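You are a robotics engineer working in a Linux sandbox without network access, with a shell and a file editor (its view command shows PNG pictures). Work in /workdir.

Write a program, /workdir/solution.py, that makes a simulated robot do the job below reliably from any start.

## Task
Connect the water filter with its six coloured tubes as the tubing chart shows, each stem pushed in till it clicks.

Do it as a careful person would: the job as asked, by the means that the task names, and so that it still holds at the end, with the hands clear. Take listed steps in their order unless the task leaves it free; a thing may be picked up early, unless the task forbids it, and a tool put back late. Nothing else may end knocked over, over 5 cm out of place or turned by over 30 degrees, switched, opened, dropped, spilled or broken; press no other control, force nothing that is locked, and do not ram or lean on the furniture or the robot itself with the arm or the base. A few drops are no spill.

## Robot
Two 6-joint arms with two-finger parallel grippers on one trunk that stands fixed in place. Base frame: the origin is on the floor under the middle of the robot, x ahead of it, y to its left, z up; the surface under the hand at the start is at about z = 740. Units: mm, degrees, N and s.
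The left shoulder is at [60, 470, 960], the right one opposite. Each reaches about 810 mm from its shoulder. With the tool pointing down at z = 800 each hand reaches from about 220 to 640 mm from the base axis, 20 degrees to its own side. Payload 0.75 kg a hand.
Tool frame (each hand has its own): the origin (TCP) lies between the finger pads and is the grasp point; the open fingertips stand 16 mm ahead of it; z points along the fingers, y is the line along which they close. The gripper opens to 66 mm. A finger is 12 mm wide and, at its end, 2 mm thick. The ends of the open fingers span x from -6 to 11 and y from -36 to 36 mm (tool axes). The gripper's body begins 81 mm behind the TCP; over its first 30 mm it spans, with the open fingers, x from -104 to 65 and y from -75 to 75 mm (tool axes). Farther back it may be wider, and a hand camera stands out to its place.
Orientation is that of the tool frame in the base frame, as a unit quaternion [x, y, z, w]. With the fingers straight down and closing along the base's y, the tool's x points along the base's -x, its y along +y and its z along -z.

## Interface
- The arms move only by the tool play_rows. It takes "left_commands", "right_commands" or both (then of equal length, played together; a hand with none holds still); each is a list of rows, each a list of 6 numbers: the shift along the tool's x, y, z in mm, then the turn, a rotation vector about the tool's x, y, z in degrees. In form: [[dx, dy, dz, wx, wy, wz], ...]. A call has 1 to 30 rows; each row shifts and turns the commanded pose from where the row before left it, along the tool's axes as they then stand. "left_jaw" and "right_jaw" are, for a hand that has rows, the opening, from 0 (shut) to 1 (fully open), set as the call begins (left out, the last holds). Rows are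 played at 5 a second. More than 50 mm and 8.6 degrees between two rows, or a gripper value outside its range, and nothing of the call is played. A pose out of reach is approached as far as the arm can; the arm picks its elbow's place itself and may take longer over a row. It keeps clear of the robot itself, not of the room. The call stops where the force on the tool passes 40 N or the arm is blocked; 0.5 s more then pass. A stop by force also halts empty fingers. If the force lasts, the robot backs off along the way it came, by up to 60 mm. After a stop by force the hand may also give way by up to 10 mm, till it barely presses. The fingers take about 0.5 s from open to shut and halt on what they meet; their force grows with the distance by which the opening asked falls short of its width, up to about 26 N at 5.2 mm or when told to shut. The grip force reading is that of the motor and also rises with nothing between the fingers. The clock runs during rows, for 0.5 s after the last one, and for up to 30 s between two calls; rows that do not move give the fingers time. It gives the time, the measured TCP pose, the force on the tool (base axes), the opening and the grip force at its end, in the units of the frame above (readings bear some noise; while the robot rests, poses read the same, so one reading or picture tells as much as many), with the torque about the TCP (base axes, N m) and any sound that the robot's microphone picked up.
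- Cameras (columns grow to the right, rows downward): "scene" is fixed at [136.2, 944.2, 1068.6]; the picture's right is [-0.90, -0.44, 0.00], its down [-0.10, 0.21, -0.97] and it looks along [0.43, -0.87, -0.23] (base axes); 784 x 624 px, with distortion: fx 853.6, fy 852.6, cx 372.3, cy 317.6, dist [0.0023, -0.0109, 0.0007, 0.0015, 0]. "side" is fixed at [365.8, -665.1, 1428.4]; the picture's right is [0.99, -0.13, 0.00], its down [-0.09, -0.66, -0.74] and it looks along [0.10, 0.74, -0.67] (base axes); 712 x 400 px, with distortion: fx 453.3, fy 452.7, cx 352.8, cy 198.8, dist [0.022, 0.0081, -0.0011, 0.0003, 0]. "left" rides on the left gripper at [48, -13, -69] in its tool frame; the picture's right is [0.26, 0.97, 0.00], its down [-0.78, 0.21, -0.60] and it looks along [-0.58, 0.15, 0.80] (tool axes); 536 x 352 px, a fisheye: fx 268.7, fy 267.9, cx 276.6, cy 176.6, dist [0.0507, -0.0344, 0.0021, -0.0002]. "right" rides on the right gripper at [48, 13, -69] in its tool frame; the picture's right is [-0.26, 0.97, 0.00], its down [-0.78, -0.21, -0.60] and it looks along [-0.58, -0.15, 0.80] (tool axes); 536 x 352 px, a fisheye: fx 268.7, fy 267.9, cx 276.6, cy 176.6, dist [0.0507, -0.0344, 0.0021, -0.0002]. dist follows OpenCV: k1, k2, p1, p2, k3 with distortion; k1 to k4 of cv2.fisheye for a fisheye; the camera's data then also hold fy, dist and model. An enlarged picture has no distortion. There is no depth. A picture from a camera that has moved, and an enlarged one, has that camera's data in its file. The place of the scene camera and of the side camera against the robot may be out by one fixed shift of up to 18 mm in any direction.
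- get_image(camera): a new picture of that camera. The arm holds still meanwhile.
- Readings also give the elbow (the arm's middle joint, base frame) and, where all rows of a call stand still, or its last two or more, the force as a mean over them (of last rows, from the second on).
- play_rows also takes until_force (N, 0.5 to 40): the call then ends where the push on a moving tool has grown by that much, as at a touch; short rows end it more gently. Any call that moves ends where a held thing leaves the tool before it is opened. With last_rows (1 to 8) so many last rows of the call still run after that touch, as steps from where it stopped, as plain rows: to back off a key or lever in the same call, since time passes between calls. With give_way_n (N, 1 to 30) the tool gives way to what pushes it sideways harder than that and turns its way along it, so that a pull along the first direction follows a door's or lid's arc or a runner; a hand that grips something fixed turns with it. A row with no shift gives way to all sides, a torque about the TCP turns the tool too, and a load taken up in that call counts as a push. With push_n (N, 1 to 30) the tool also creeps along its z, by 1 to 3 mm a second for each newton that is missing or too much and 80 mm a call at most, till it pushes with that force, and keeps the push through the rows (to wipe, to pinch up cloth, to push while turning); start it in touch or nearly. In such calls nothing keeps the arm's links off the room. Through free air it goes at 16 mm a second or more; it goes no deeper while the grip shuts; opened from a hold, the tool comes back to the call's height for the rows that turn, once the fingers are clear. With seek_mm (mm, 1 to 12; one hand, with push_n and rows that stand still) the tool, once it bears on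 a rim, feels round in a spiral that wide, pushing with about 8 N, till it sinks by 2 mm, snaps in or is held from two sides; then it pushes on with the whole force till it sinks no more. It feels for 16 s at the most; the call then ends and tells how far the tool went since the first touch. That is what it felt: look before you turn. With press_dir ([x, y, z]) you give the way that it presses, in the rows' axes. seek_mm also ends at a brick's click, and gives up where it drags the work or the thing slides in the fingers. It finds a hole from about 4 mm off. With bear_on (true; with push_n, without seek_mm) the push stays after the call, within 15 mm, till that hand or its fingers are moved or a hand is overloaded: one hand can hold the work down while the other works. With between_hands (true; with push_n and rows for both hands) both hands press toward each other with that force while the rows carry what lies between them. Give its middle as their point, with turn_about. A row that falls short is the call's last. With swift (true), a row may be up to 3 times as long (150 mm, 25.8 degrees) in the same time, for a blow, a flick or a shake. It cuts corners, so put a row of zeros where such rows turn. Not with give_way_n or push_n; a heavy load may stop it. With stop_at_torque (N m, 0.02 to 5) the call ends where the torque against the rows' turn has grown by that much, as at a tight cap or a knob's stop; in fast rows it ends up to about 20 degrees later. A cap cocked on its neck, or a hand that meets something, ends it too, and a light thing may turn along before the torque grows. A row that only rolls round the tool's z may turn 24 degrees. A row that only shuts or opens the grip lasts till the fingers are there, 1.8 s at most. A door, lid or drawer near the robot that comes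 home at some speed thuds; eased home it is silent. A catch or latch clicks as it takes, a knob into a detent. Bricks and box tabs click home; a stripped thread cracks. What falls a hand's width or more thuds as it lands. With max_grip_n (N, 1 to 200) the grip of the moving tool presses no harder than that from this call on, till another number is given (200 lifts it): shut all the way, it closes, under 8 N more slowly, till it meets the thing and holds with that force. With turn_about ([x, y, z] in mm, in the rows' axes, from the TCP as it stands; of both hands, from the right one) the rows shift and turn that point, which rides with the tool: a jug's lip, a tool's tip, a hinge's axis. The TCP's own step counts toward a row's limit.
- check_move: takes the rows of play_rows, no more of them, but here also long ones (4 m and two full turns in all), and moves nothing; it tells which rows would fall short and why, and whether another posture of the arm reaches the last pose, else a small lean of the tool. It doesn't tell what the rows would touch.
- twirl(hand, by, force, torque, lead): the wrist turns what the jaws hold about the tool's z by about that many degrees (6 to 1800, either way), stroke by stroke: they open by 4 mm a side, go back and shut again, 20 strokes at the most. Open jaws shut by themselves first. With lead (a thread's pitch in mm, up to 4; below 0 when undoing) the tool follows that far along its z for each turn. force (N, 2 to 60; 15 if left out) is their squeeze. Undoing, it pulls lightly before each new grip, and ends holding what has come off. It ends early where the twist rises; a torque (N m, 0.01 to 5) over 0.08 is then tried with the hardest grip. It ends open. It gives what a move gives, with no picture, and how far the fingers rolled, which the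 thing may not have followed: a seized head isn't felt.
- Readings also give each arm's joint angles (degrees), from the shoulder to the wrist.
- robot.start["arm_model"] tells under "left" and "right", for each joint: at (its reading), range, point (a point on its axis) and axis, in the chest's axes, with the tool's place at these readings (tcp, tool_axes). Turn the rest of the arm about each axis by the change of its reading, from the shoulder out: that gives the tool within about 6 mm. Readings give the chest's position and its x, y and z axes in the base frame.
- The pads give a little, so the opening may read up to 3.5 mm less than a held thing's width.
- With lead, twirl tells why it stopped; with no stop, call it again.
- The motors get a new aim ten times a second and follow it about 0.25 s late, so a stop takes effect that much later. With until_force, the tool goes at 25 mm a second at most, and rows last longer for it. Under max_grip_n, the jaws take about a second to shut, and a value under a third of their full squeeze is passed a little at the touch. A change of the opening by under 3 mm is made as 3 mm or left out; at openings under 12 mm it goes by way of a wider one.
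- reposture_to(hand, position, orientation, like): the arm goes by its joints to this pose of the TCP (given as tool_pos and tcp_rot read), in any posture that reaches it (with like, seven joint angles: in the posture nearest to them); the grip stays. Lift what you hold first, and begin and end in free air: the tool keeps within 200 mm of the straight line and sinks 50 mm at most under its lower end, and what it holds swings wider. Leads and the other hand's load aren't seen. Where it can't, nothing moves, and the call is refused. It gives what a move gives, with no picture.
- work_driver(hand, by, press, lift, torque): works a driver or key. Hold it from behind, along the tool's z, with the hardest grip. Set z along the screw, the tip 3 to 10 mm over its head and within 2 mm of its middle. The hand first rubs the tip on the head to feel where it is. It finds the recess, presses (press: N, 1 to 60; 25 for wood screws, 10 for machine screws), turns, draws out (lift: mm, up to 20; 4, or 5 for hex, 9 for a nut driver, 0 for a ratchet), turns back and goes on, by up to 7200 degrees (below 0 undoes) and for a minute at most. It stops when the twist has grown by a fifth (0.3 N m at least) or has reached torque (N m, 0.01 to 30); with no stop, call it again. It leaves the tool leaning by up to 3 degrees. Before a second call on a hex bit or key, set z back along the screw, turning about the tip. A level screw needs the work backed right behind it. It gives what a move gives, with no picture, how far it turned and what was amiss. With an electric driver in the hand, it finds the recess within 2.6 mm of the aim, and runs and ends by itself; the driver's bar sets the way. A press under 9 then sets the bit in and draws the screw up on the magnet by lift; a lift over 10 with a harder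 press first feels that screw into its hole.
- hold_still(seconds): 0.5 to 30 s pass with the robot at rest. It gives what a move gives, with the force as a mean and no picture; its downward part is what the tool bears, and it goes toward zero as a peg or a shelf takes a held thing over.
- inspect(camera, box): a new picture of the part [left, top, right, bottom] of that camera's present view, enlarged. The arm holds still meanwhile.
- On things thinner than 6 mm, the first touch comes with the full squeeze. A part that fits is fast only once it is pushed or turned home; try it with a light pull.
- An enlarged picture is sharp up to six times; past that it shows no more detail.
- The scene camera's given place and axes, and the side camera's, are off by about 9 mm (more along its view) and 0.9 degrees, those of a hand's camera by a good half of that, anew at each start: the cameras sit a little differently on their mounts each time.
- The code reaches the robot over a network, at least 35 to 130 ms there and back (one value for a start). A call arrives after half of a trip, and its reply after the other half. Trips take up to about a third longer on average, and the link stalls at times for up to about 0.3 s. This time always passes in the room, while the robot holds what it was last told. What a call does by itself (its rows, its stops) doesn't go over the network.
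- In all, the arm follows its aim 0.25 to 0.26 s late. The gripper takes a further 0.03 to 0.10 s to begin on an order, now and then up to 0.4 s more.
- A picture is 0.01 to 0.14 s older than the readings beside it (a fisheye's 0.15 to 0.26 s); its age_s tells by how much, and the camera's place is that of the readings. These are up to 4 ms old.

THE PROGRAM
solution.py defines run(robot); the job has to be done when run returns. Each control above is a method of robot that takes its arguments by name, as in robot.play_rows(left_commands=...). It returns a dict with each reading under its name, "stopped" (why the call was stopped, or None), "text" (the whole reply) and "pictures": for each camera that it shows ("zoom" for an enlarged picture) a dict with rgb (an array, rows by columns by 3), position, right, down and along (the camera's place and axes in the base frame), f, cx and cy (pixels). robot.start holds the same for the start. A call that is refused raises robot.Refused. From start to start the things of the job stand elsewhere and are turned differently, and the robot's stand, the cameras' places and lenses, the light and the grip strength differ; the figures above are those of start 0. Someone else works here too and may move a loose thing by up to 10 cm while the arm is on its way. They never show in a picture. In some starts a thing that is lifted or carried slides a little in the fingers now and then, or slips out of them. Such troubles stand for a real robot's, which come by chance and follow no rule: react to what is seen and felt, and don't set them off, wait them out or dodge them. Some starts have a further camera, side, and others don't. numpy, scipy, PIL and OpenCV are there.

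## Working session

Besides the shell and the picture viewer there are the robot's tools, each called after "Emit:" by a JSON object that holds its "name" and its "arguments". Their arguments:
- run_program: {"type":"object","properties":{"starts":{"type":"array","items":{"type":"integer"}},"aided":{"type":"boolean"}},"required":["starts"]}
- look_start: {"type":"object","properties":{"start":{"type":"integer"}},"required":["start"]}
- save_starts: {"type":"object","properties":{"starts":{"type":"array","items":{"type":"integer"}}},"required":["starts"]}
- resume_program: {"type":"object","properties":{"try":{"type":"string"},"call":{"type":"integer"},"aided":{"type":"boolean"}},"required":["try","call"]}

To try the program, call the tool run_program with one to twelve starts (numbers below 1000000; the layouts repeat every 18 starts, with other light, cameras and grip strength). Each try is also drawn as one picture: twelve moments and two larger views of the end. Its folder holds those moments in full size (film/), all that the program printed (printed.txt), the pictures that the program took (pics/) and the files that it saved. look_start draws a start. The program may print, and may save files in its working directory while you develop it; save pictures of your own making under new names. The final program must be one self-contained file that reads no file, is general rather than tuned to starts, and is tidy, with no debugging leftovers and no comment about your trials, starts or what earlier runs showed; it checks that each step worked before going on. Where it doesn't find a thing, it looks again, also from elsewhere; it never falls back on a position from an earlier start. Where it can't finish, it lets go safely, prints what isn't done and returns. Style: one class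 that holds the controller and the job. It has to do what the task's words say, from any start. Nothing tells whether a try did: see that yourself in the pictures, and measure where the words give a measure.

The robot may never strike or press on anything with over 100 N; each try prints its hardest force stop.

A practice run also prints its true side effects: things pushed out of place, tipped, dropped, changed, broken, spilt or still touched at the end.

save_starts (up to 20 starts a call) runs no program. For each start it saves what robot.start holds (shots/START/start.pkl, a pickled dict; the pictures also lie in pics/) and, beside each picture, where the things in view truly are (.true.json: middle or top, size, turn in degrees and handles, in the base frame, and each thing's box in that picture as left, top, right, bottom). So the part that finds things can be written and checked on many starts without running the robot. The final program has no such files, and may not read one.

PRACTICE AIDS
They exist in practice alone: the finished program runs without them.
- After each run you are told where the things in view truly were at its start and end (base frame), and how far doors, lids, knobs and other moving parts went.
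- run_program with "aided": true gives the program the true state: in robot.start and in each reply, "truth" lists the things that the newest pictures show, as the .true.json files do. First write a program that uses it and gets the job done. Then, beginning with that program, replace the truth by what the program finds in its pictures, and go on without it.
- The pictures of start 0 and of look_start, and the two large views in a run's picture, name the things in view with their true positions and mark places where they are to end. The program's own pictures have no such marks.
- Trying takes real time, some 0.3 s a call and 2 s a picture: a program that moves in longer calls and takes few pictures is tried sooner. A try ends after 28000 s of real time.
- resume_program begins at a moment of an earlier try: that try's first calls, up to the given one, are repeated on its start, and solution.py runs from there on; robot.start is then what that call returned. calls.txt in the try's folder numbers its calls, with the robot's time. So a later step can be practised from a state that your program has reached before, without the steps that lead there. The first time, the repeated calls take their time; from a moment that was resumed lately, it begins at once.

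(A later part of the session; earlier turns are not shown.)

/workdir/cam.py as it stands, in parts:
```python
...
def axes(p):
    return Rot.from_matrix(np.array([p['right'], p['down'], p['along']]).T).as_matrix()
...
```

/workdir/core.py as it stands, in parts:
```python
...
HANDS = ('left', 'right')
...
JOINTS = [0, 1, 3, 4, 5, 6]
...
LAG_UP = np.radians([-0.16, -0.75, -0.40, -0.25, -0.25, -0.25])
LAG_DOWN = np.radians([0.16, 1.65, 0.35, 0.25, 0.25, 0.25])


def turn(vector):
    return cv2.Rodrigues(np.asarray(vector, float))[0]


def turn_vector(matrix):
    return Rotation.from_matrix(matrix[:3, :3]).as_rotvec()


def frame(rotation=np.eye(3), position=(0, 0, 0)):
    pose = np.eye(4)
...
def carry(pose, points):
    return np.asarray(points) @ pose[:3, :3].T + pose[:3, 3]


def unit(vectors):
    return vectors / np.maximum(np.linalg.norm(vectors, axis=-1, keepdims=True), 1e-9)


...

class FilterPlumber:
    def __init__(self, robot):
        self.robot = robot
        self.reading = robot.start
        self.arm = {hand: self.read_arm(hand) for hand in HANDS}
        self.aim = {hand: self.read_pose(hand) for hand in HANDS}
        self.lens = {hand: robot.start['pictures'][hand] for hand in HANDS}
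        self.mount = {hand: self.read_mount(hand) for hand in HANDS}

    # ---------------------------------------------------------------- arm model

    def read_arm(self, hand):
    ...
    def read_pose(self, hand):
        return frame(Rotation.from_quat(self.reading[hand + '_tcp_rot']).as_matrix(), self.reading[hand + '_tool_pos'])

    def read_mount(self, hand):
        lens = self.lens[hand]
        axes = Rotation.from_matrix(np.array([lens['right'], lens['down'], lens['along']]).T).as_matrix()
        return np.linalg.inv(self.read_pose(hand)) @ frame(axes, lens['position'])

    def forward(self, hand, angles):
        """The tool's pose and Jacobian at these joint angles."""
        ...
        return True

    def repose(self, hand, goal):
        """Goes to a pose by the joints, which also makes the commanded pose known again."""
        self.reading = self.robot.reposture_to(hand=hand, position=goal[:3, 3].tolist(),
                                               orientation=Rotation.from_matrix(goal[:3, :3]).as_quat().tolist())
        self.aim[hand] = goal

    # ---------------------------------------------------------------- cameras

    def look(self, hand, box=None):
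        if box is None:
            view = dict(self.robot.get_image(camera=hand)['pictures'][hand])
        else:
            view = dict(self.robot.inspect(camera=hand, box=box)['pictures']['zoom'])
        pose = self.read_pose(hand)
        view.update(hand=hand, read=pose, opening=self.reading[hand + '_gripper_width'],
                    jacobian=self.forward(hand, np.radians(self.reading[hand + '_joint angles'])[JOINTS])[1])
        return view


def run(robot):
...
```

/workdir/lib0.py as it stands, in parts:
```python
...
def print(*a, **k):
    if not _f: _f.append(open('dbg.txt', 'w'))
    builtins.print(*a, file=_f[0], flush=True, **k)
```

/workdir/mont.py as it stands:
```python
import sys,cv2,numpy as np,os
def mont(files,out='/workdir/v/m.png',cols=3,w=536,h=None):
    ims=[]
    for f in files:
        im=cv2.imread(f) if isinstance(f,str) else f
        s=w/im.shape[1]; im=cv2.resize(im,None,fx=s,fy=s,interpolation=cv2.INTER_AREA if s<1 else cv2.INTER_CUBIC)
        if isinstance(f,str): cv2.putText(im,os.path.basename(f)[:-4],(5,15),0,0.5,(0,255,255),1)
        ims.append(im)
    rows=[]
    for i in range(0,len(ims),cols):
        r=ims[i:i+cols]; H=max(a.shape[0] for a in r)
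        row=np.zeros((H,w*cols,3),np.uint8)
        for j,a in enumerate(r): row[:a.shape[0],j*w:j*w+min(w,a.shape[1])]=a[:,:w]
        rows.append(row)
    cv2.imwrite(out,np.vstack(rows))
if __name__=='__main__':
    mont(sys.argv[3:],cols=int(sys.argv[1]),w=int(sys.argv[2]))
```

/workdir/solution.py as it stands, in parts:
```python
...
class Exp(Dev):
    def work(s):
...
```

```bash
cd /workdir && cat runs/012_start100/dbg.txt; head -20 runs/012_start101/dbg.txt | cut -c1-150;  head -20 runs/012_start102/dbg.txt | cut -c1-150; cat > fm.sh <<'E'
#!/bin/bash
# fm.sh rundir cols width idx...
d=$1; c=$2; w=$3; shift 3; fs=""
for i in "$@"; do fs="$fs $(ls $d/pics/$(printf %03d $i)_*.png)"; done
python3 /workdir/mont.py $c $w $fs
E
chmod +x fm.sh; ls runs/012_start101/pics/*.png | xargs -n1 basename | tr '\n' ' '; python3 mont.py 4 450 $(ls runs/012_start101/pics/*.png | sed -n 5,16p)
```

```text
left start [ 381.4  244.9 1012.7] [-0.23  0.46 -0.11]
 lag [ 0.12 -0.35  0.52  0.03 -0.33  0.12] [33.08  7.18 88.21  0.12 84.99 33.12]
 lag [-0.22  0.06 -0.61  0.03  0.4  -0.23] [34.75  7.27 89.41  0.13 83.69 34.78]
left 3.8 reposed [ 0.3   1.43 -0.02  0.06 -0.    0.07] [ 16.58 -18.58 118.17   0.07  81.86  16.27]
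t: 3.8
left_tool_pos: [301.0, 398.1, 1013.8]
left_tcp_rot: [0.002, 1.0, 0.003, -0.012]
left_force: [10.1, -3.4, 2.5]
left_torque: [0.01, 0.26, 0.01]
left_gripper_width: 65.9
left_gripper_force: 0.1
left_joint angles: [16.5, -18.6, 0.0, 118.2, 0.1, 82.0, 16.3]
left_elbow: [22.1, 480.9, 1263.1]
right_
 lag [ 0.14  0.13  1.03  0.05 -0.46  0.02] [ 13.65 -18.76 116.33   0.06  83.17  13.47]
 lag [-0.26  1.26  0.18  0.05 -0.02 -0.39] [ 16.01 -18.76 118.36   0.06  81.85  15.82]
 lag [ 0.03  0.1   0.98  0.02 -0.49 -0.08] [ 13.55 -18.79 116.28   0.03  83.14  13.36]
 lag [-0.29  1.2   0.17  0.05  0.05 -0.42] [ 15.98 -18.81 118.35   0.06  81.91  15.79]
right start [ 332.3 -122.6 1023.6] [ 0.57  0.46 -0.23]
 lag [ 0.27 -0.61  0.46 -0.11 -0.09  0.26] [51.94 19.29 68.38 -0.06 92.86 51.68]
 lag [ 0.05  1.32 -0.34 -0.19  0.19  0.06] [51.94 18.16 74.08 -0.14 89.68 51.69]
right 12.6 reposed [ 0.42  1.39 -0.29 -0.08  0.24  0.43] [ 16.64 -18.69 117.96  -0.06  82.12  16.63]
t: 12.6
left_tool_pos: [300.2, 400.7, 1013.6]
left_tcp_rot: [0.001, 1.0, 0.003, -0.012]
left_force: [7.5, -1.6, 2.2]
left_torque: [0.04, 0.26, -0.01]
left_gripper_width: 65.9
left_gripper_force: 0.1
left_joint angles: [16.0, -18.9, 0.0, 118.4, 0.1, 81.9, 15.9]
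left_elbow: [20.8, 481.1, 1263.0]
right
 lag [-0.26 -0.01  0.84 -0.01 -0.1  -0.37] [ 17.46 -17.94 115.31   0.    83.41  17.31]
 lag [ 0.41  1.26 -0.23 -0.08  0.31  0.42] [ 16.64 -18.82 118.01  -0.06  82.2   16.62]
 lag [-0.09 -0.16  1.01 -0.01 -0.13 -0.2 ] [ 17.63 -18.09 115.48   0.01  83.39  17.48]
 lag [ 0.17  1.16 -0.14  0.03  0.29  0.16] [ 16.39 -18.92 118.1    0.04  82.18  16.36]
 lag [ 0.2  -0.23 -0.05  0.42  0.58  0.14] [ 53.02 -14.29 144.39 -64.58  38.96 102.34]
 lag [-0.31  0.25  0.45  0.06 -0.24  0.14] [ 70.48  16.03 107.2  -54.69  54.54 103.07]
 lag [ 0.47  0.15  0.79 -0.37 -0.12  0.38] [ 61.92  24.64  68.79 -10.96  81.74  62.74]
 lag [ 0.59  1.86 -0.04 -0.21  0.37  0.65] [ 46.99  -1.97 106.9   -9.46  69.2   49.72]
 lag [ 0.52  1.03  0.16 -0.19  0.51  0.61] [ 17.57 -20.27 124.15  -4.    66.42  18.79]
 lag [-0.31 -0.13 -0.3   0.83  0.09 -0.68] [ 52.55 -14.24 144.18 -64.13  38.54 101.54]
 lag [-0.34  0.15  1.07 -0.12 -0.57  0.32] [ 70.46  15.91 107.85 -54.85  54.25 103.28]
 lag [ 0.13  0.11  1.21 -0.04 -0.4   0.06] [ 61.57  24.55  69.29 -10.63  81.45  62.46]
 lag [ 0.19  2.01 -0.2  -0.1   0.05  0.12] [ 46.58  -1.88 106.8   -9.35  68.89  49.23]
 lag [ 0.67  1.38 -0.22 -0.17  0.29  0.64] [ 17.67 -19.99 123.82  -3.97  66.23  18.82]
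left start [ 312.3  167.2 1062.6] [-0.57  0.57  0.11]
 lag [ 0.28  0.08  0.62 -0.05 -0.3   0.28] [48.38  7.28 79.18  0.02 94.78 48.22]
 lag [-0.11  0.   -0.6  -0.03  0.27 -0.11] [50.03  7.29 79.76  0.07 93.46 49.87]
left 3.9 reposed [ 0.38  1.44 -0.25 -0.08  0.15  0.39] [ 16.6  -18.63 117.95  -0.07  82.06  16.56]
t: 3.9
left_tool_pos: [301.5, 398.1, 1015.0]
left_tcp_rot: [0.0, 1.0, 0.004, -0.011]
left_force: [9.8, -4.1, 4.2]
left_torque: [0.04, 0.26, 0.05]
left_gripper_width: 65.9
left_gripper_force: 0.0
left_joint angles: [16.6, -18.6, 0.0, 117.9, 0.0, 82.0, 16.5]
left_elbow: [21.9, 480.8, 1262.9]
right_too
 lag [ 0.21  0.23  1.02 -0.03 -0.41  0.21] [ 13.66 -18.71 116.33  -0.03  83.26  13.61]
 lag [-0.16  1.24 -0.08  0.02  0.15 -0.27] [ 16.06 -18.82 118.12   0.02  82.06  15.89]
 lag [ 0.26  0.1   1.09 -0.06 -0.47  0.27] [ 13.72 -18.84 116.4   -0.05  83.2   13.67]
 lag [-0.16  1.24 -0.1  -0.09  0.2  -0.26] [ 16.06 -18.83 118.1   -0.09  82.11  15.91]
right start [340.5 -97.  986.8] [ 0.57  0.57 -0.11]
 lag [ 0.14 -0.83  0.57  0.   -0.31  0.14] [52.92 24.88 66.36  0.15 89.01 52.76]
left start [ 461.6  344.9 1021.4] [-0.23  0.69  0.  ]
 lag [ 0.16 -1.    1.14  0.07 -0.75  0.15] [15.81 12.97 78.25  0.04 88.93 15.74]
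 lag [-0.07  0.2  -0.03 -0.   -0.17 -0.18] [17.26 12.88 80.83 -0.   87.06 17.07]
left 3.8 reposed [ 0.1   1.55 -0.21 -0.05  0.11  0.1 ] [ 16.37 -18.46 117.96  -0.04  81.99  16.3 ]
t: 3.8
left_tool_pos: [301.9, 399.2, 1014.3]
left_tcp_rot: [0.0, 1.0, 0.004, -0.012]
left_force: [10.0, -4.0, 3.8]
left_torque: [0.03, 0.24, 0.05]
left_gripper_width: 66.0
left_gripper_force: 0.0
left_joint angles: [16.3, -18.5, 0.0, 118.0, 0.0, 82.0, 16.2]
left_elbow: [23.0, 480.9, 1263.0]
right_to
 lag [ 0.44  0.37  0.84 -0.06 -0.02  0.33] [ 13.95 -18.51 116.13  -0.05  83.62  13.77]
 lag [-0.33  1.31  0.17  0.08  0.05 -0.34] [ 15.95 -18.7  118.34   0.09  81.92  15.86]
 lag [ 0.02  0.11  1.41 -0.1  -0.44 -0.08] [ 13.53 -18.77 116.7   -0.08  83.2   13.36]
 lag [-0.21  1.09  0.69 -0.03 -0.22 -0.32] [ 16.06 -18.91 118.86  -0.02  81.65  15.88]
right start [354.    5.3 986.5] [ 0.57  0.23 -0.11]
Traceback (most recent call last):
000_left.png 000_right.png 000_scene.png 000_side.png 019_zoom.png 021_zoom.png 024_left.png 025_zoom.png 027_left.png 028_zoom.png 030_left.png 031_zoom.png 034_left.png 035_zoom.png 037_left.png 038_zoom.png 042_zoom.png 044_zoom.png 046_right.png 047_zoom.png 050_right.png 051_zoom.png 053_right.png 054_zoom.png 056_right.png 057_zoom.png 060_right.png 061_zoom.png 
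```

View /workdir/v/m.png

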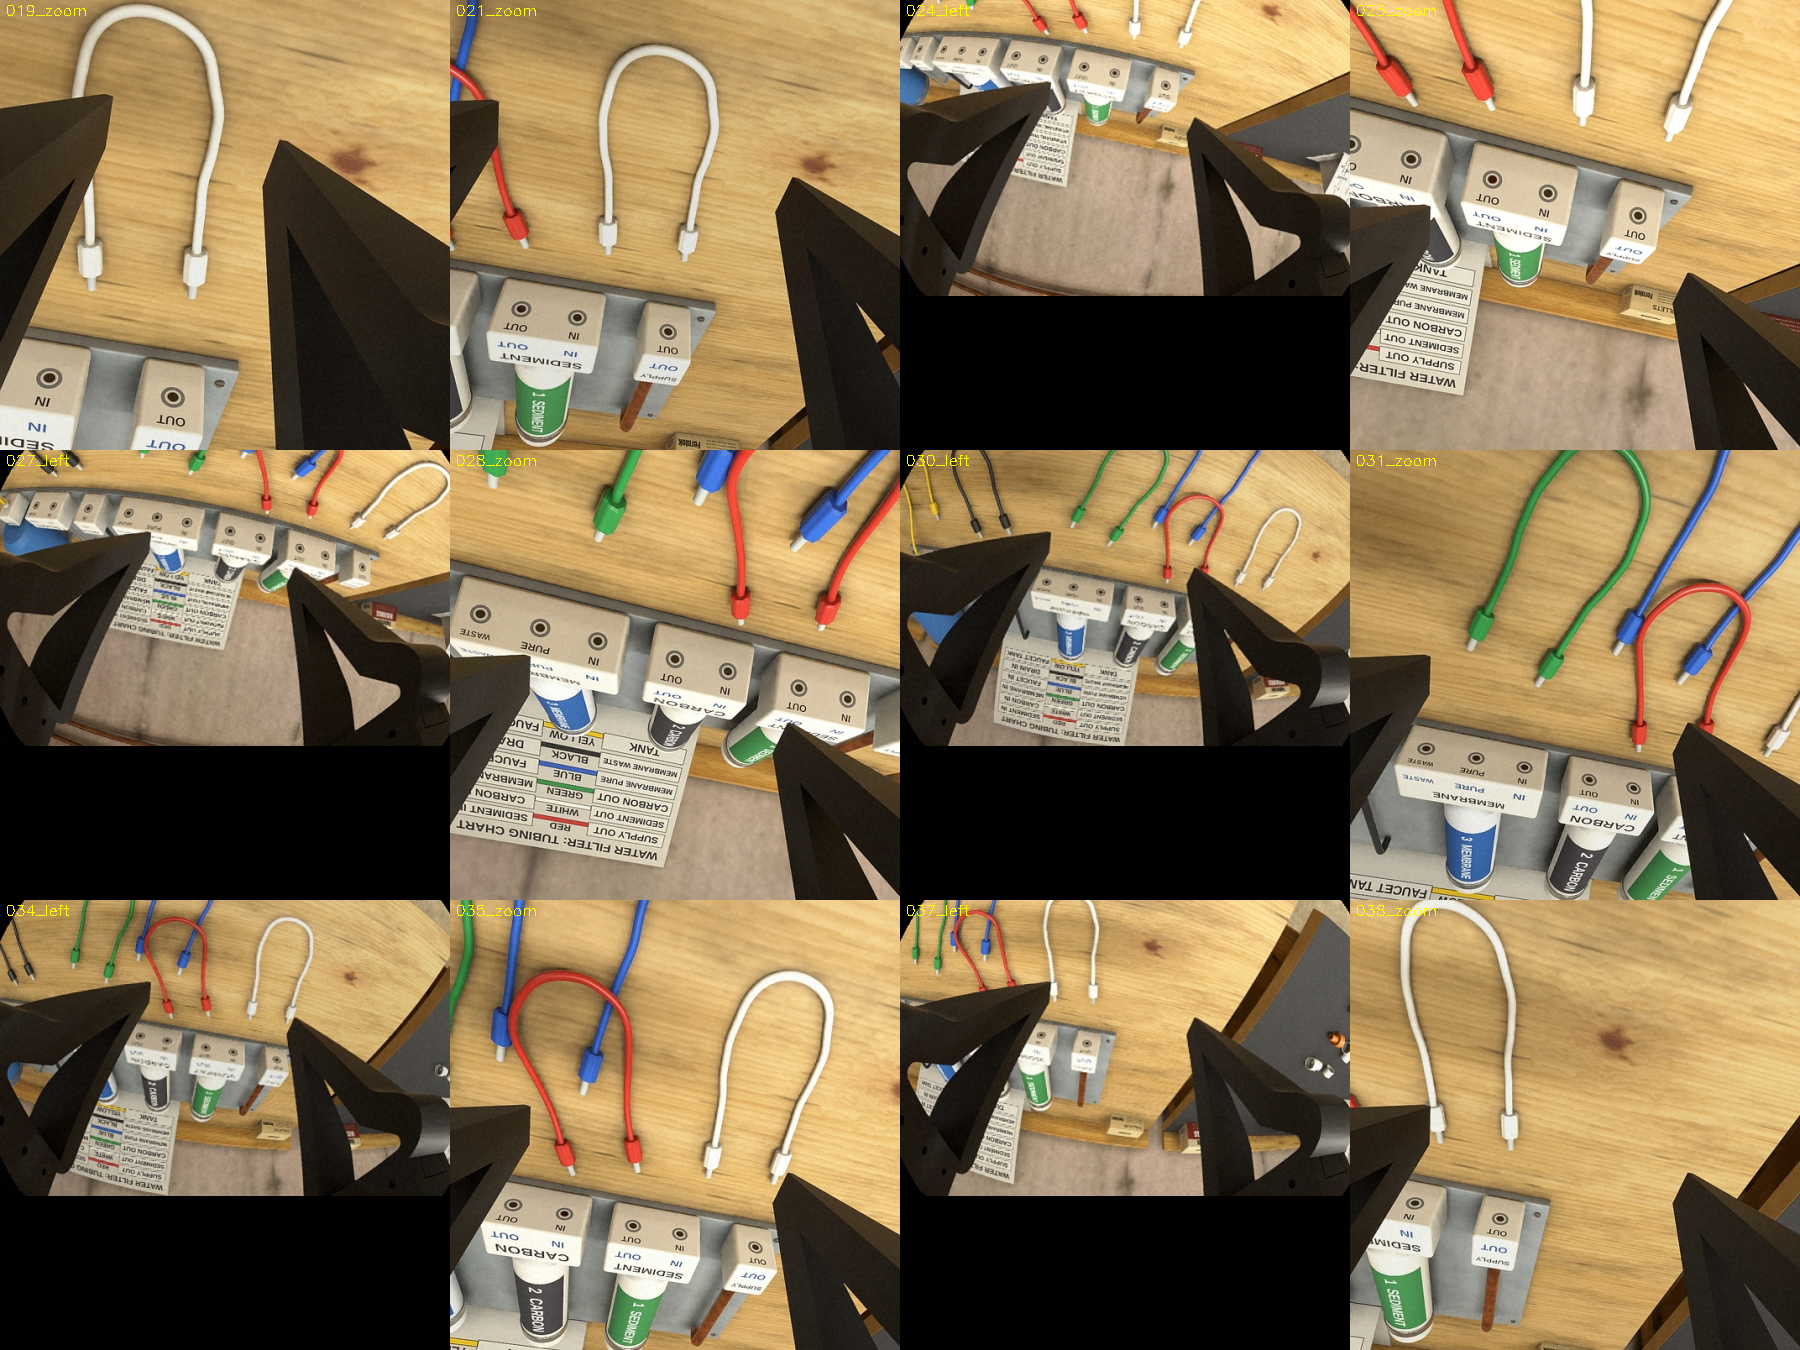

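```bash
cd /workdir && python3 - <<'E'
s=open('core.py').read()
s=s.replace('''LAG_DOWN = np.radians([0.16, 1.65, 0.35, 0.25, 0.25, 0.25])
''','''LAG_DOWN = np.radians([0.16, 1.65, 0.35, 0.25, 0.25, 0.25])

# The board frame: origin on the table under the supply port, x into the ports, y to the left, z up.
PORT_HEIGHT = 45.0
PORTS = np.array([[0.0, -along, PORT_HEIGHT] for along in (0, 85, 135, 205, 255, 325, 375, 425, 505, 590, 640)])
RING_EDGES = ((8.5, 1.0), (5.5, -1.0), (4.0, 0.5))
BOARD_GUESS = np.array([520.0, 370.0, 740.0])

# How far each part of a hand's calibration may be out: board shift and turn, joints, tool shift and turn.
CALIBRATION_SPREAD = np.r_[150, 200, 5, np.radians([0.3, 0.3, 4]), np.radians([1, 1, 1, 1]),
                           2, 2, 2, np.radians([0.8, 0.8, 4])]
''')
s=s.replace('''class FilterPlumber:
''','''def project(view, points):
    """Pixels of points given in the camera's axes."""
    x, y, z = np.moveaxis(points, -1, 0)
    if view.get('model') == 'fisheye':
        off_axis = np.maximum(np.hypot(x, y), 1e-9)
        angle = np.arctan2(off_axis, z)
        scale = angle * np.polyval([*view['dist'][::-1], 1.0], angle ** 2) / off_axis
    else:
        scale = 1.0 / np.maximum(z, 1e-3)
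    return np.stack([x * scale * view['f'] + view['cx'], y * scale * view.get('fy', view['f']) + view['cy']], -1)


def sample(image, pixels, outside=0.0):
    flat = pixels.reshape(-1, pixels.shape[-2], 2).astype(np.float32)
    values = cv2.remap(image, flat, None, cv2.INTER_LINEAR, borderValue=(outside,) * 4)
    return values.reshape(pixels.shape[:-1] + image.shape[2:])


def blur(image, width):
    return cv2.GaussianBlur(image, (0, 0), width)


def evolve(score, start, spread, scales, size=200, rounds=8):
    """The best parameters near start, by differential evolution on ever finer scales."""
    random = np.random.default_rng(0)
    flock = start + spread * random.normal(size=(5 * size, len(spread)))
    flock[0] = start
    for scale in scales:
        values = score(flock, scale)
        for _ in range(rounds):
            order = np.argsort(-values)[:size]
            flock, values = flock[order], values[order]
            leader, one, other = (flock[random.integers(n, size=size)] for n in (size // 5, size, size))
            trials = leader + random.uniform(0.2, 0.9, (size, 1)) * (one - other)
            flock, values = np.vstack([flock, trials]), np.r_[values, score(trials, scale)]
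    return flock[values.argmax()], values.max()


class FilterPlumber:
''')
s=s.replace('''        self.mount = {hand: self.read_mount(hand) for hand in HANDS}
''','''        self.mount = {hand: self.read_mount(hand) for hand in HANDS}
        self.calibration = {hand: np.zeros(len(CALIBRATION_SPREAD)) for hand in HANDS}
        self.sightings = {hand: [] for hand in HANDS}
''')
s=s.replace('''        return view

''','''        view['log'] = np.log(view['rgb'].astype(np.float32) + 8)
        view['light'] = view['log'].mean(2)
        return view

    def true_pose(self, hand, read, jacobian, calibration=None):
        """Where in the board frame the tool is when it reads so."""
        board_shift, board_turn, joints, tool_shift, tool_turn = np.split(
            self.calibration[hand] if calibration is None else calibration, [3, 6, 10, 13])
        twist = jacobian[..., 1:5] @ joints
        bent = Rotation.from_rotvec(twist[..., 3:]).as_matrix() @ read[..., :3, :3]
        pose = read.copy()
        pose[..., :3, :3] = turn(board_turn) @ bent @ turn(tool_turn)
        pose[..., :3, 3] = (read[..., :3, 3] + twist[..., :3] + bent @ tool_shift
                            - BOARD_GUESS - board_shift) @ turn(board_turn).T
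        return pose

    def camera(self, view):
        return self.true_pose(view['hand'], view['read'], view['jacobian']) @ self.mount[view['hand']]

    def pixels(self, view, points):
        return project(view, carry(np.linalg.inv(self.camera(view)), points))

    def find_fingers(self, hand, views):
        """Corrects the camera's place on the hand from where it sees the fingertips."""
        mount = self.mount[hand]

        def score(shifts, scale):
            total = 0.0
            for view in views:
                for side in (1, -1):
                    inner = side * view['opening'] / 2
                    corners = np.array([[8, inner + side * 8.7, 1], [5, inner + side * 2, 16], [5, inner, 16],
                                        [-5, inner, 16], [-6.5, inner, 1]])
                    edges = np.array([np.linspace(a, b, 8)[1:-1] for a, b in zip(corners, corners[1:])])
                    seen = project(view, (edges - mount[:3, 3] - shifts[:, None, None]) @ mount[:3, :3])
                    along = unit(seen[:, :, -1:] - seen[:, :, :1])
                    outward = side * scale * np.stack([-along[..., 1], along[..., 0]], -1)
                    light = view.setdefault(scale, blur(view['light'], scale / 2))
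                    contrast = sample(light, seen + outward) - sample(light, seen - outward)
                    total = total + np.tanh(contrast).mean(2) @ [0.3, 0.05, 0.35, 0.3]
            return total / (2 * len(views))

        shift, quality = evolve(score, np.zeros(3), np.full(3, 4.0), (10, 4, 1.5))
        if quality > 0.3:
            mount[:3, 3] += shift
        return quality

    # ---------------------------------------------------------------- ports

    def find_rings(self, view, centre, reach, pitch, scale=1.0):
        """Ring-like spots on the plane of the ports near centre, as (support from 0 to 1, point), best first."""
        margin = int(np.ceil(10 * scale / pitch))
        across, up = (np.arange(-n, n + 1) * pitch for n in (np.array(reach) / pitch).astype(int) + margin)
        grid = centre + np.stack(np.broadcast_arrays(0.0, across[None], up[:, None]), -1)
        patch = blur(sample(view['light'], self.pixels(view, grid), np.nan), 0.8)
        slope_up, slope_across = np.nan_to_num(np.gradient(patch, pitch))
        strength = np.hypot(slope_up, slope_across) + 0.05
        offsets = np.arange(-margin, margin + 1) * pitch
        radius = np.hypot(offsets[None], offsets[:, None]) + 1e-6
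        weight = sum(sign * np.exp(-0.5 * ((radius - edge * scale) / (0.6 * pitch)) ** 2) for edge, sign in RING_EDGES)
        weight = weight / abs(weight).sum() / radius
        support = (cv2.filter2D(slope_across / strength, -1, weight * offsets[None])
                   + cv2.filter2D(slope_up / strength, -1, weight * offsets[:, None]))
        peaks = (support == cv2.dilate(support, np.ones((margin, margin)))) & (support > 0.15)
        rings = []
        for row, column in np.argwhere(peaks[margin:-margin, margin:-margin]) + margin:
            lines = support[row, column - 1:column + 2], support[row - 1:row + 2, column]
            finer = [0.5 * (a - c) / (a - 2 * b + c - 1e-9) for a, b, c in lines]
            rings.append((support[row, column], grid[row, column] + np.r_[0, finer] * pitch))
        return sorted(rings, key=lambda ring: -ring[0])

    def note_port(self, view, port, point):
        camera = self.camera(view)
        ray = unit((point - camera[:3, 3]) @ camera[:3, :3])
        self.sightings[view['hand']].append((view['read'], view['jacobian'], PORTS[port], ray))

    def calibrate(self, hand):
        """Fits the hand's calibration to all its sightings of ports; gives each sighting's miss in mm."""
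        reads, jacobians, ports, rays = map(np.array, zip(*self.sightings[hand]))

        def misses(scaled):
            cameras = self.true_pose(hand, reads, jacobians, scaled * CALIBRATION_SPREAD) @ self.mount[hand]
            local = np.einsum('nij,ni->nj', cameras[:, :3, :3], ports - cameras[:, :3, 3])
            return np.cross(local, rays), np.linalg.norm(local, axis=1, keepdims=True)

        def residuals(scaled):
            miss, distance = misses(scaled)
            miss = miss / (0.15 + 0.001 * distance)
            return np.r_[(miss / (1 + (miss ** 2).sum(1, keepdims=True) / 9) ** 0.25).ravel(), scaled]

        scaled = least_squares(residuals, self.calibration[hand] / CALIBRATION_SPREAD).x
        self.calibration[hand] = scaled * CALIBRATION_SPREAD
        return np.linalg.norm(misses(scaled)[0], axis=1)

    @staticmethod
    def match_ports(points):
        """The largest set of these points that is spaced like the row of ports, as {port: point}."""
        best, along = {}, PORTS[:, 1]
        for first in points:
            for second in points[abs(first[1] - points[:, 1] - 70) < 45]:
                for port in range(len(PORTS) - 1):
                    stretch = (first[1] - second[1]) / (along[port] - along[port + 1])
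                    if not 0.6 < stretch < 1.6 or abs(first[2] - second[2]) > 0.2 * (first[1] - second[1]):
                        continue
                    match = {port: first, port + 1: second}
                    for other in sorted(set(range(len(PORTS))) - set(match), key=lambda k: abs(k - port - 0.5)):
                        near = sorted(match, key=lambda k: abs(k - other))[:3]
                        line = np.polyfit(along[near], [match[k] for k in near], 1)
                        distance = np.linalg.norm(points - line[0] * along[other] - line[1], axis=1)
                        if distance.min() < 2 + 0.07 * abs(along[other] - along[near[0]]):
                            match[other] = points[distance.argmin()]
                    best = max(best, match, key=len)
        return best

    def find_board(self, view):
        """Gives the hand its first calibration from a picture of the row of ports."""
        centre = np.array([0.0, self.camera(view)[1, 3], PORT_HEIGHT])
        rings = sorted((ring for scale in (0.75, 0.87, 1.0, 1.15, 1.32)
                        for ring in self.find_rings(view, centre, (520, 100), 0.8, scale)[:20]), key=lambda r: -r[0])
        points = []
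        for support, point in rings:
            if support > 0.35 and all(np.linalg.norm(point - other) > 8 for other in points):
                points.append(point)
        match = self.match_ports(np.array(points[:25]).reshape(-1, 3))
        if len(match) >= 7:
            for port, point in match.items():
                self.note_port(view, port, point)
            if np.median(self.calibrate(view['hand'])) < 1.0:
                return True
        self.sightings[view['hand']].clear()
        self.calibration[view['hand']][:] = 0
        return False

    def sight_ports(self, view, reach, ports=range(len(PORTS))):
        """Refines the hand's calibration with the open ports that this picture shows."""
        camera, count = self.camera(view), 0
        for port in ports:
            ray = PORTS[port] - camera[:3, 3]
            distance = np.linalg.norm(ray)
            if ray[0] > 0.35 * distance and distance < 1.4 * view['f']:
                rings = self.find_rings(view, PORTS[port], (reach, reach), np.clip(distance / view['f'], 0.25, 0.5))
                if rings and rings[0][0] > 0.55:
                    self.note_port(view, port, rings[0][1])
                    count += 1
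        if count:
            self.calibrate(view['hand'])
        return count

''',1) if False else s
open('core_a.py','w').write(s)
E
sed -n '/def look/,$p' core_a.py
```

```text
    def look(self, hand, box=None):
        if box is None:
            view = dict(self.robot.get_image(camera=hand)['pictures'][hand])
        else:
            view = dict(self.robot.inspect(camera=hand, box=box)['pictures']['zoom'])
        pose = self.read_pose(hand)
        view.update(hand=hand, read=pose, opening=self.reading[hand + '_gripper_width'],
                    jacobian=self.forward(hand, np.radians(self.reading[hand + '_joint angles'])[JOINTS])[1])
        return view


def run(robot):
    FilterPlumber(robot).work()
```

```bash
cd /workdir && grep -rl "def match_ports" /tmp/bash_jobs.* 2>/dev/null | head; ls /tmp/bash_jobs.*/ | tail -2; ls /tmp/bash_jobs.*/$(ls /tmp/bash_jobs.*/ | tail -1)
```

```text
4dc87a3fb10b
pid
stderr
stdout
waiter
```

```bash
cd /workdir && mkdir -p src && python3 - <<'E'
s=open('core_a.py').read()
i=s.index('class FilterPlumber:'); j=s.index('    # ---------------------------------------------------------------- cameras')
open('src/1head.py','w').write(s[:i]); open('src/2arm.py','w').write(s[i:j])
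open('src/9run.py','w').write('\ndef run(robot):\n    FilterPlumber(robot).work()\n')
E
rm core_a.py; cat > src/3cam.py <<'E'
    # ---------------------------------------------------------------- cameras

    def look(self, hand, box=None):
        if box is None:
            view = dict(self.robot.get_image(camera=hand)['pictures'][hand])
        else:
            view = dict(self.robot.inspect(camera=hand, box=box)['pictures']['zoom'])
        view.update(hand=hand, read=self.read_pose(hand), opening=self.reading[hand + '_gripper_width'],
                    jacobian=self.forward(hand, np.radians(self.reading[hand + '_joint angles'])[JOINTS])[1])
        view['log'] = np.log(view['rgb'].astype(np.float32) + 8)
        view['light'] = view['log'].mean(2)
        return view

    def true_pose(self, hand, read, jacobian, calibration=None):
        """Where in the board frame the tool is when it reads so."""
        board_shift, board_turn, joints, tool_shift, tool_turn = np.split(
            self.calibration[hand] if calibration is None else calibration, [3, 6, 10, 13])
        twist = jacobian[..., 1:5] @ joints
        bent = Rotation.from_rotvec(twist[..., 3:]).as_matrix() @ read[..., :3, :3]
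        pose = read.copy()
        pose[..., :3, :3] = turn(board_turn) @ bent @ turn(tool_turn)
        pose[..., :3, 3] = (read[..., :3, 3] + twist[..., :3] + bent @ tool_shift
                            - BOARD_GUESS - board_shift) @ turn(board_turn).T
        return pose

    def camera(self, view):
        return self.true_pose(view['hand'], view['read'], view['jacobian']) @ self.mount[view['hand']]

    def pixels(self, view, points):
        return project(view, carry(np.linalg.inv(self.camera(view)), points))

    def find_fingers(self, hand, views):
        """Corrects the camera's place on the hand from where it sees the fingertips."""
        mount = self.mount[hand]

        def score(shifts, scale):
            total = 0.0
            for view in views:
                light = blur(view['light'], scale / 2)
                for side in (1, -1):
                    inner = side * view['opening'] / 2
                    corners = np.array([[8, inner + side * 8.7, 1], [5, inner + side * 2, 16], [5, inner, 16],
                                        [-5, inner, 16], [-6.5, inner, 1]])
                    edges = np.array([np.linspace(a, b, 8)[1:-1] for a, b in zip(corners, corners[1:])])
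                    seen = project(view, (edges - mount[:3, 3] - shifts[:, None, None]) @ mount[:3, :3])
                    along = unit(seen[:, :, -1:] - seen[:, :, :1])
                    outward = side * scale * np.stack([-along[..., 1], along[..., 0]], -1)
                    contrast = sample(light, seen + outward) - sample(light, seen - outward)
                    total = total + np.tanh(contrast).mean(2) @ [0.3, 0.05, 0.35, 0.3]
            return total / (2 * len(views))

        shift, quality = evolve(score, np.zeros(3), np.full(3, 4.0), (10, 4, 1.5))
        if quality > 0.3:
            mount[:3, 3] += shift
        return quality

    # ---------------------------------------------------------------- ports

    def find_rings(self, view, centre, reach, pitch, scale=1.0):
        """Ring-like spots on the plane of the ports near centre, as (support from 0 to 1, point), best first."""
        margin = int(np.ceil(10 * scale / pitch))
        across, up = (np.arange(-n, n + 1) * pitch for n in (np.array(reach) / pitch).astype(int) + margin)
        grid = centre + np.stack(np.broadcast_arrays(0.0, across[None], up[:, None]), -1)
        patch = blur(sample(view['light'], self.pixels(view, grid), np.nan), 0.8)
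        slope_up, slope_across = np.nan_to_num(np.gradient(patch, pitch))
        strength = np.hypot(slope_up, slope_across) + 0.05
        offsets = np.arange(-margin, margin + 1) * pitch
        radius = np.hypot(offsets[None], offsets[:, None]) + 1e-6
        weight = sum(sign * np.exp(-0.5 * ((radius - edge * scale) / (0.6 * pitch)) ** 2) for edge, sign in RING_EDGES)
        weight = weight / abs(weight).sum() / radius
        support = (cv2.filter2D(slope_across / strength, -1, weight * offsets[None])
                   + cv2.filter2D(slope_up / strength, -1, weight * offsets[:, None]))
        peaks = (support == cv2.dilate(support, np.ones((margin, margin)))) & (support > 0.15)
        rings = []
        for row, column in np.argwhere(peaks[margin:-margin, margin:-margin]) + margin:
            lines = support[row, column - 1:column + 2], support[row - 1:row + 2, column]
            finer = [0.5 * (a - c) / (a - 2 * b + c - 1e-9) for a, b, c in lines]
            rings.append((support[row, column], grid[row, column] + np.r_[0, finer] * pitch))
        return sorted(rings, key=lambda ring: -ring[0])

    def note_port(self, view, port, point):
        camera = self.camera(view)
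        ray = unit((point - camera[:3, 3]) @ camera[:3, :3])
        self.sightings[view['hand']].append((view['read'], view['jacobian'], PORTS[port], ray))

    def calibrate(self, hand):
        """Fits the hand's calibration to all its sightings of ports; gives each sighting's miss in mm."""
        reads, jacobians, ports, rays = map(np.array, zip(*self.sightings[hand]))

        def misses(scaled):
            cameras = self.true_pose(hand, reads, jacobians, scaled * CALIBRATION_SPREAD) @ self.mount[hand]
            local = np.einsum('nij,ni->nj', cameras[:, :3, :3], ports - cameras[:, :3, 3])
            return np.cross(local, rays), np.linalg.norm(local, axis=1, keepdims=True)

        def residuals(scaled):
            miss, distance = misses(scaled)
            miss = miss / (0.15 + 0.001 * distance)
            return np.r_[(miss / (1 + (miss ** 2).sum(1, keepdims=True) / 9) ** 0.25).ravel(), scaled]

        scaled = least_squares(residuals, self.calibration[hand] / CALIBRATION_SPREAD).x
        self.calibration[hand] = scaled * CALIBRATION_SPREAD
        return np.linalg.norm(misses(scaled)[0], axis=1)

    @staticmethod
    def match_ports(points):
        """The largest set of these points that is spaced like the row of ports, as {port: point}."""
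        best, along = {}, PORTS[:, 1]
        for first in points:
            for second in points[abs(first[1] - points[:, 1] - 80) < 52]:
                for port in range(len(PORTS) - 1):
                    stretch = (first[1] - second[1]) / (along[port] - along[port + 1])
                    if not 0.6 < stretch < 1.6 or abs(first[2] - second[2]) > 0.2 * (first[1] - second[1]):
                        continue
                    match = {port: first, port + 1: second}
                    for other in sorted(set(range(len(PORTS))) - set(match), key=lambda k: abs(k - port - 0.5)):
                        near = sorted(match, key=lambda k: abs(k - other))[:3]
                        line = np.polyfit(along[near], [match[k] for k in near], 1)
                        distance = np.linalg.norm(points - line[0] * along[other] - line[1], axis=1)
                        if distance.min() < 2 + 0.07 * abs(along[other] - along[near[0]]):
                            match[other] = points[distance.argmin()]
                    best = max(best, match, key=len)
        return best

    def find_board(self, view):
        """Gives the hand its first calibration from a picture of the row of ports."""
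        centre = np.array([0.0, self.camera(view)[1, 3], PORT_HEIGHT])
        rings = sorted((ring for scale in (0.75, 0.87, 1.0, 1.15, 1.32)
                        for ring in self.find_rings(view, centre, (520, 100), 0.8, scale)[:20]), key=lambda r: -r[0])
        points = []
        for support, point in rings:
            if support > 0.3 and all(np.linalg.norm(point - other) > 8 for other in points):
                points.append(point)
        match = self.match_ports(np.array(points[:25]).reshape(-1, 3))
        if len(match) >= 7:
            for port, point in match.items():
                self.note_port(view, port, point)
            if np.median(self.calibrate(view['hand'])) < 1.0:
                return True
        self.sightings[view['hand']].clear()
        self.calibration[view['hand']][:] = 0
        return False

    def sight_ports(self, view, reach, ports=range(len(PORTS))):
        """Refines the hand's calibration with the open ports that this picture shows."""
        camera, count = self.camera(view), 0
        for port in ports:
            ray = PORTS[port] - camera[:3, 3]
            distance = np.linalg.norm(ray)
            if ray[0] > 0.35 * distance and distance < 1.4 * view['f']:
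                rings = self.find_rings(view, PORTS[port], (reach, reach), np.clip(distance / view['f'], 0.25, 0.5))
                if rings and rings[0][0] > 0.5:
                    self.note_port(view, port, rings[0][1])
                    count += 1
        if count:
            self.calibrate(view['hand'])
        return count

E
cat > mk.sh <<'E'
#!/bin/bash
cd /workdir; cat src/[1-9]*.py > core.py; if [ $# -gt 0 ]; then cat core.py dev.py "$@" > solution.py; fi
E
./mk.sh
cat > off.py <<'E'
import pickle, glob, os, time, numpy as np, cv2, types
from core import *
from mont import mont
np.set_printoptions(precision=2, suppress=True, linewidth=220)
class Views:
    def __init__(s, run):
        s.D = pickle.load(open(run + '/D.pkl', 'rb')); s.files = [f for f in sorted(glob.glob(run + '/pics/*.png'), key=lambda f: int(os.path.basename(f).split('_')[0])) if not os.path.basename(f).startswith('000')]
        s.meta = s.D['views']
    def __len__(s): return len(s.meta)
    def __getitem__(s, i):
        v = dict(s.meta[i]); v['rgb'] = cv2.imread(s.files[i])[..., ::-1].copy(); v['log'] = np.log(v['rgb'].astype(np.float32) + 8); v['light'] = v['log'].mean(2); v['i'] = i
        return v
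    def where(s, **k): return [i for i, m in enumerate(s.meta) if all(m.get(a) == b for a, b in k.items())]
def load(run, cls=FilterPlumber):
    V = Views(run); return cls(types.SimpleNamespace(start=V.D['start'])), V
def dots(im, uv, c=(0, 255, 0), r=1):
    for p in np.reshape(uv, (-1, 2)):
        if np.isfinite(p).all() and abs(p).max() < 5000: cv2.circle(im, (int(round(p[0] * 8)), int(round(p[1] * 8))), int(r * 8), c, -1, cv2.LINE_AA, 3)
    return im
def bgr(v): return v['rgb'][..., ::-1].copy()
E
cat > t1.py <<'E'
from off import *
import sys
for run in sys.argv[1:]:
    j, V = load(run)
    for h in HANDS:
        t = time.time(); m0 = j.mount[h][:3, 3].copy(); q = j.find_fingers(h, [V[i] for i in V.where(hand=h, tag='finger')]); print(h, 'fingers', round(q, 2), j.mount[h][:3, 3] - m0, round(time.time() - t, 1))
        b = V.where(hand=h, tag='board'); v = V[b[2]]
        print([round(r[0], 2) for r in j.find_rings(v, np.array([0, j.camera(v)[1, 3], 45]), (520, 100), .8, 1)[:14]].__repr__().replace('np.float64', ''))
        t = time.time(); ok = j.find_board(v); print(ok, len(j.sightings[h]), round(time.time() - t, 1))
        if not ok: continue
        for i in [b[3], b[0], b[1]] + V.where(hand=h, tag='table'):
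            v = V[i]; print([round(r[0][0], 2) if r else 0 for r in [j.find_rings(v, p, (12, 12), .5) for p in PORTS]].__repr__().replace('np.float64', ''), j.sight_ports(v, 12))
        print(j.calibrate(h)); c = j.calibration[h]; print(c[:3] + BOARD_GUESS, np.degrees(c[3:10]), c[10:13], np.degrees(c[13:]))
E
python3 t1.py runs/012_start100 runs/012_start101
```

```text
left fingers 0.6 [-5.61  3.35 -4.55] 0.2
[np.float32(0.34), np.float32(0.3), np.float32(0.29), np.float32(0.28), np.float32(0.27), np.float32(0.27), np.float32(0.26), np.float32(0.24), np.float32(0.23), np.float32(0.23), np.float32(0.23), np.float32(0.23), np.float32(0.22), np.float32(0.21)]
True 9 0.3
[0, np.float32(0.59), np.float32(0.81), np.float32(0.82), np.float32(0.82), np.float32(0.83), np.float32(0.82), 0, 0, 0, 0] 6
[np.float32(0.65), np.float32(0.69), np.float32(0.67), np.float32(0.64), np.float32(0.57), np.float32(0.44), np.float32(0.35), np.float32(0.2), 0, 0, 0] 5
[np.float32(0.83), np.float32(0.83), np.float32(0.83), 0, 0, 0, 0, 0, 0, 0, 0] 3
[np.float32(0.24), 0, 0, np.float32(0.35), np.float32(0.38), np.float32(0.39), np.float32(0.4), np.float32(0.16), 0, np.float32(0.27), 0] 0
[0, 0, 0, np.float32(0.74), np.float32(0.76), np.float32(0.78), np.float32(0.78), np.float32(0.17), 0, 0, 0] 4
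[np.float32(0.15), np.float32(0.36), np.float32(0.4), np.float32(0.41), 0, 0, np.float32(0.24), np.float32(0.28), np.float32(0.21), 0, 0] 0
[np.float32(0.18), np.float32(0.76), np.float32(0.77), np.float32(0.79), 0, 0, 0, 0, 0, 0, 0] 3
[np.float32(0.38), np.float32(0.18), 0, np.float32(0.34), np.float32(0.28), np.float32(0.23), np.float32(0.21), np.float32(0.18), 0, 0, 0] 0
[np.float32(0.78), 0, 0, 0, 0, 0, 0, 0, 0, 0, 0] 1
[0.41 0.34 0.44 0.2  0.36 0.12 0.32 0.15 0.33 0.24 0.41 0.29 0.24 0.23 0.28 0.56 0.28 0.16 0.32 0.35 0.57 0.34 0.25 0.29 0.24 0.09 0.1  0.19 0.24 0.39 0.28]
[468.7  362.57 737.28] [-0.23  0.    0.84  0.05  0.22  3.15 -0.28] [0.75 0.03 0.08] [-0.17  0.22  0.84]
right fingers 0.57 [-9.06  3.04  8.59] 0.1
[np.float32(0.29), np.float32(0.27), np.float32(0.27), np.float32(0.25), np.float32(0.23), np.float32(0.23), np.float32(0.23), np.float32(0.22), np.float32(0.22), np.float32(0.21), np.float32(0.21), np.float32(0.21), np.float32(0.21), np.float32(0.21)]
True 8 0.3
[0, 0, 0, 0, 0, 0, np.float32(0.84), np.float32(0.85), np.float32(0.85), np.float32(0.84), np.float32(0.77)] 5
[0, 0, 0, 0, 0, 0, np.float32(0.47), np.float32(0.61), np.float32(0.71), np.float32(0.75), np.float32(0.74)] 4
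[0, 0, 0, 0, 0, 0, 0, 0, 0, np.float32(0.84), np.float32(0.86)] 2
[0, 0, np.float32(0.42), np.float32(0.45), np.float32(0.48), 0, np.float32(0.49), np.float32(0.52), np.float32(0.49), np.float32(0.24), 0] 1
[0, 0, 0, 0, 0, 0, np.float32(0.82), np.float32(0.82), np.float32(0.82), np.float32(0.57), 0] 4
[0, 0, 0, 0, np.float32(0.37), np.float32(0.42), np.float32(0.46), np.float32(0.51), 0, np.float32(0.57), np.float32(0.51)] 3
[0, 0, 0, 0, 0, 0, 0, 0, 0, np.float32(0.82), np.float32(0.81)] 2
[0, 0, 0, 0, 0, 0, 0, np.float32(0.34), np.float32(0.43), np.float32(0.48), np.float32(0.18)] 0
[0, 0, 0, 0, 0, 0, 0, 0, 0, 0, np.float32(0.36)] 0
[0.24 0.28 0.14 0.35 0.08 0.37 0.12 0.4  0.27 0.24 0.21 0.14 0.11 0.16 0.2  0.28 0.44 0.17 0.21 0.56 0.25 0.22 0.36 0.78 0.96 0.66 0.48 0.35 0.52]
[462.45 376.62 742.36] [ 0.18  0.   -0.61 -0.31 -0.24  1.96  0.27] [ 3.21 -0.1  -0.85] [ 0.06 -0.02 -0.16]
left fingers 0.54 [-3.73  4.87 -6.37] 0.2
[np.float32(0.5), np.float32(0.49), np.float32(0.49), np.float32(0.47), np.float32(0.44), np.float32(0.43), np.float32(0.41), np.float32(0.37), np.float32(0.37), np.float32(0.36), np.float32(0.35), np.float32(0.35), np.float32(0.33), np.float32(0.33)]
True 11 0.4
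[0, np.float32(0.84), np.float32(0.84), np.float32(0.85), np.float32(0.85), np.float32(0.86), np.float32(0.86), np.float32(0.86), 0, 0, 0] 7
[np.float32(0.72), np.float32(0.74), np.float32(0.75), np.float32(0.73), np.float32(0.77), np.float32(0.75), np.float32(0.72), np.float32(0.68), np.float32(0.55), 0, 0] 3
[np.float32(0.85), np.float32(0.85), np.float32(0.86), np.float32(0.85), np.float32(0.36), 0, 0, 0, 0, 0, 0] 4
[np.float32(0.16), np.float32(0.21), np.float32(0.24), np.float32(0.52), np.float32(0.49), np.float32(0.51), np.float32(0.56), np.float32(0.56), np.float32(0.16), np.float32(0.15), 0] 0
[0, np.float32(0.19), np.float32(0.17), np.float32(0.84), np.float32(0.84), np.float32(0.83), np.float32(0.84), np.float32(0.84), 0, 0, 0] 5
[np.float32(0.58), np.float32(0.58), np.float32(0.58), np.float32(0.6), np.float32(0.55), np.float32(0.28), np.float32(0.16), 0, np.float32(0.16), np.float32(0.16), 0] 0
[np.float32(0.83), np.float32(0.83), np.float32(0.84), np.float32(0.85), np.float32(0.86), 0, 0, 0, 0, 0, 0] 5
[np.float32(0.61), np.float32(0.6), np.float32(0.27), np.float32(0.17), 0, np.float32(0.16), np.float32(0.17), 0, 0, 0, 0] 0
[np.float32(0.85), np.float32(0.85), np.float32(0.19), 0, 0, 0, 0, 0, 0, 0, 0] 2
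[0.52 0.42 0.61 0.29 0.6  0.15 0.57 0.34 0.39 0.28 0.15 0.59 0.49 0.38 0.32 0.32 0.32 0.33 0.24 0.29 0.37 0.87 0.71 0.68 0.73 0.23 0.24 0.21 0.13 0.07 0.3  0.26 0.28 0.4  0.52 0.37 0.37]
[571.65 374.64 738.07] [-0.17 -0.   -0.29  0.32  0.35 -0.89 -0.8 ] [ 1.79  0.1  -0.96] [ 0.38 -0.03  0.52]
right fingers 0.72 [ 3.05 -4.5  -1.87] 0.1
[np.float32(0.49), np.float32(0.49), np.float32(0.49), np.float32(0.49), np.float32(0.46), np.float32(0.43), np.float32(0.36), np.float32(0.36), np.float32(0.35), np.float32(0.35), np.float32(0.35), np.float32(0.34), np.float32(0.33), np.float32(0.33)]
True 10 0.4
[0, 0, 0, 0, 0, np.float32(0.81), np.float32(0.84), np.float32(0.84), np.float32(0.85), np.float32(0.86), np.float32(0.86)] 6
[0, 0, 0, 0, np.float32(0.34), np.float32(0.63), np.float32(0.69), np.float32(0.69), np.float32(0.74), np.float32(0.74), np.float32(0.73)] 2
[0, 0, 0, 0, 0, 0, 0, 0, np.float32(0.19), np.float32(0.86), np.float32(0.85)] 2
[np.float32(0.24), np.float32(0.52), np.float32(0.52), 0, 0, np.float32(0.62), np.float32(0.58), np.float32(0.52), np.float32(0.48), np.float32(0.34), np.float32(0.29)] 0
[0, 0, 0, 0, 0, np.float32(0.84), np.float32(0.84), np.float32(0.82), np.float32(0.82), np.float32(0.79), np.float32(0.34)] 5
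[0, 0, 0, np.float32(0.43), np.float32(0.5), np.float32(0.29), np.float32(0.16), np.float32(0.16), np.float32(0.55), np.float32(0.62), np.float32(0.5)] 0
[0, 0, 0, 0, 0, 0, 0, 0, np.float32(0.84), np.float32(0.85), np.float32(0.84)] 3
[0, 0, 0, 0, 0, 0, np.float32(0.44), np.float32(0.5), np.float32(0.41), np.float32(0.16), np.float32(0.19)] 0
[0, 0, 0, 0, 0, 0, 0, 0, 0, 0, np.float32(0.22)] 0
[0.25 0.3  0.17 0.33 0.08 0.36 0.16 0.38 0.06 0.51 0.52 0.54 0.52 0.48 0.45 0.43 0.39 0.37 0.22 0.25 0.23 0.06 0.04 0.1  0.16 0.13 0.09 0.12]
[568.63 370.39 738.22] [-0.1  -0.   -0.26 -0.11  0.69  1.03 -1.22] [ 0.78  0.01 -0.54] [ 0.5  -0.07  2.14]
```

```bash
cd /workdir && cat >> off.py <<'E'
def fl(a, n=2): return ' '.join(f'{float(x):.{n}f}' for x in np.ravel(a))
E
cat > t2.py <<'E'
from off import *
import sys
ims = []
for run in sys.argv[1:]:
    j, V = load(run)
    for h in HANDS:
        fv = [V[i] for i in V.where(hand=h, tag='finger')]; j.find_fingers(h, fv)
        for v in fv:
            im = bgr(v)
            for side in (1, -1):
                inner = side * v['opening'] / 2
                c = np.array([[8, inner + side * 8.7, 1], [5, inner + side * 2, 16], [5, inner, 16], [-5, inner, 16], [-6.5, inner, 1]])
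                dots(im, project(v, carry(np.linalg.inv(j.mount[h]), np.array([np.linspace(a, b, 5) for a, b in zip(c, c[1:])]))))
            ims.append(im[100:400])
        b = V.where(hand=h, tag='board'); j.find_board(V[b[2]])
        for i in [b[3], b[0], b[1]]: j.sight_ports(V[i], 12)
        for a, z in ((b[0], b[1]), (b[2], b[3])):
            va, vz = V[a], V[z]
            for p in PORTS:
                ra, rz = j.find_rings(va, p, (6, 6), .5), j.find_rings(vz, p, (6, 6), .4)
                if ra and rz and ra[0][0] > .5 and rz[0][0] > .7: print(fl(j.pixels(va, ra[0][1]) - j.pixels(va, rz[0][1])), end=' | ')
        print()
mont(ims, cols=4, w=480)
E
python3 t2.py runs/012_start100 runs/012_start101
```

```text
-0.80 0.05 | -0.59 -0.02 | -0.43 -0.08 | -0.48 -0.48 | -0.54 -0.48 | -0.53 -0.38 | -0.46 -0.34 | -0.35 -0.27 | 
0.20 -0.18 | 0.28 -0.23 | -0.30 -0.37 | -0.29 -0.40 | -0.29 -0.45 | -0.25 -0.46 | -0.22 -0.43 | 
-0.80 0.04 | -0.73 -0.06 | -0.77 -0.10 | -0.61 -0.12 | -0.31 -0.43 | -0.33 -0.54 | -0.44 -0.55 | -0.39 -0.47 | -0.35 -0.52 | -0.31 -0.45 | -0.23 -0.41 | 
-0.26 -0.36 | -0.24 -0.24 | -0.38 -0.47 | -0.39 -0.52 | -0.43 -0.43 | -0.44 -0.45 | -0.30 -0.51 | -0.42 -0.43 | 
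```

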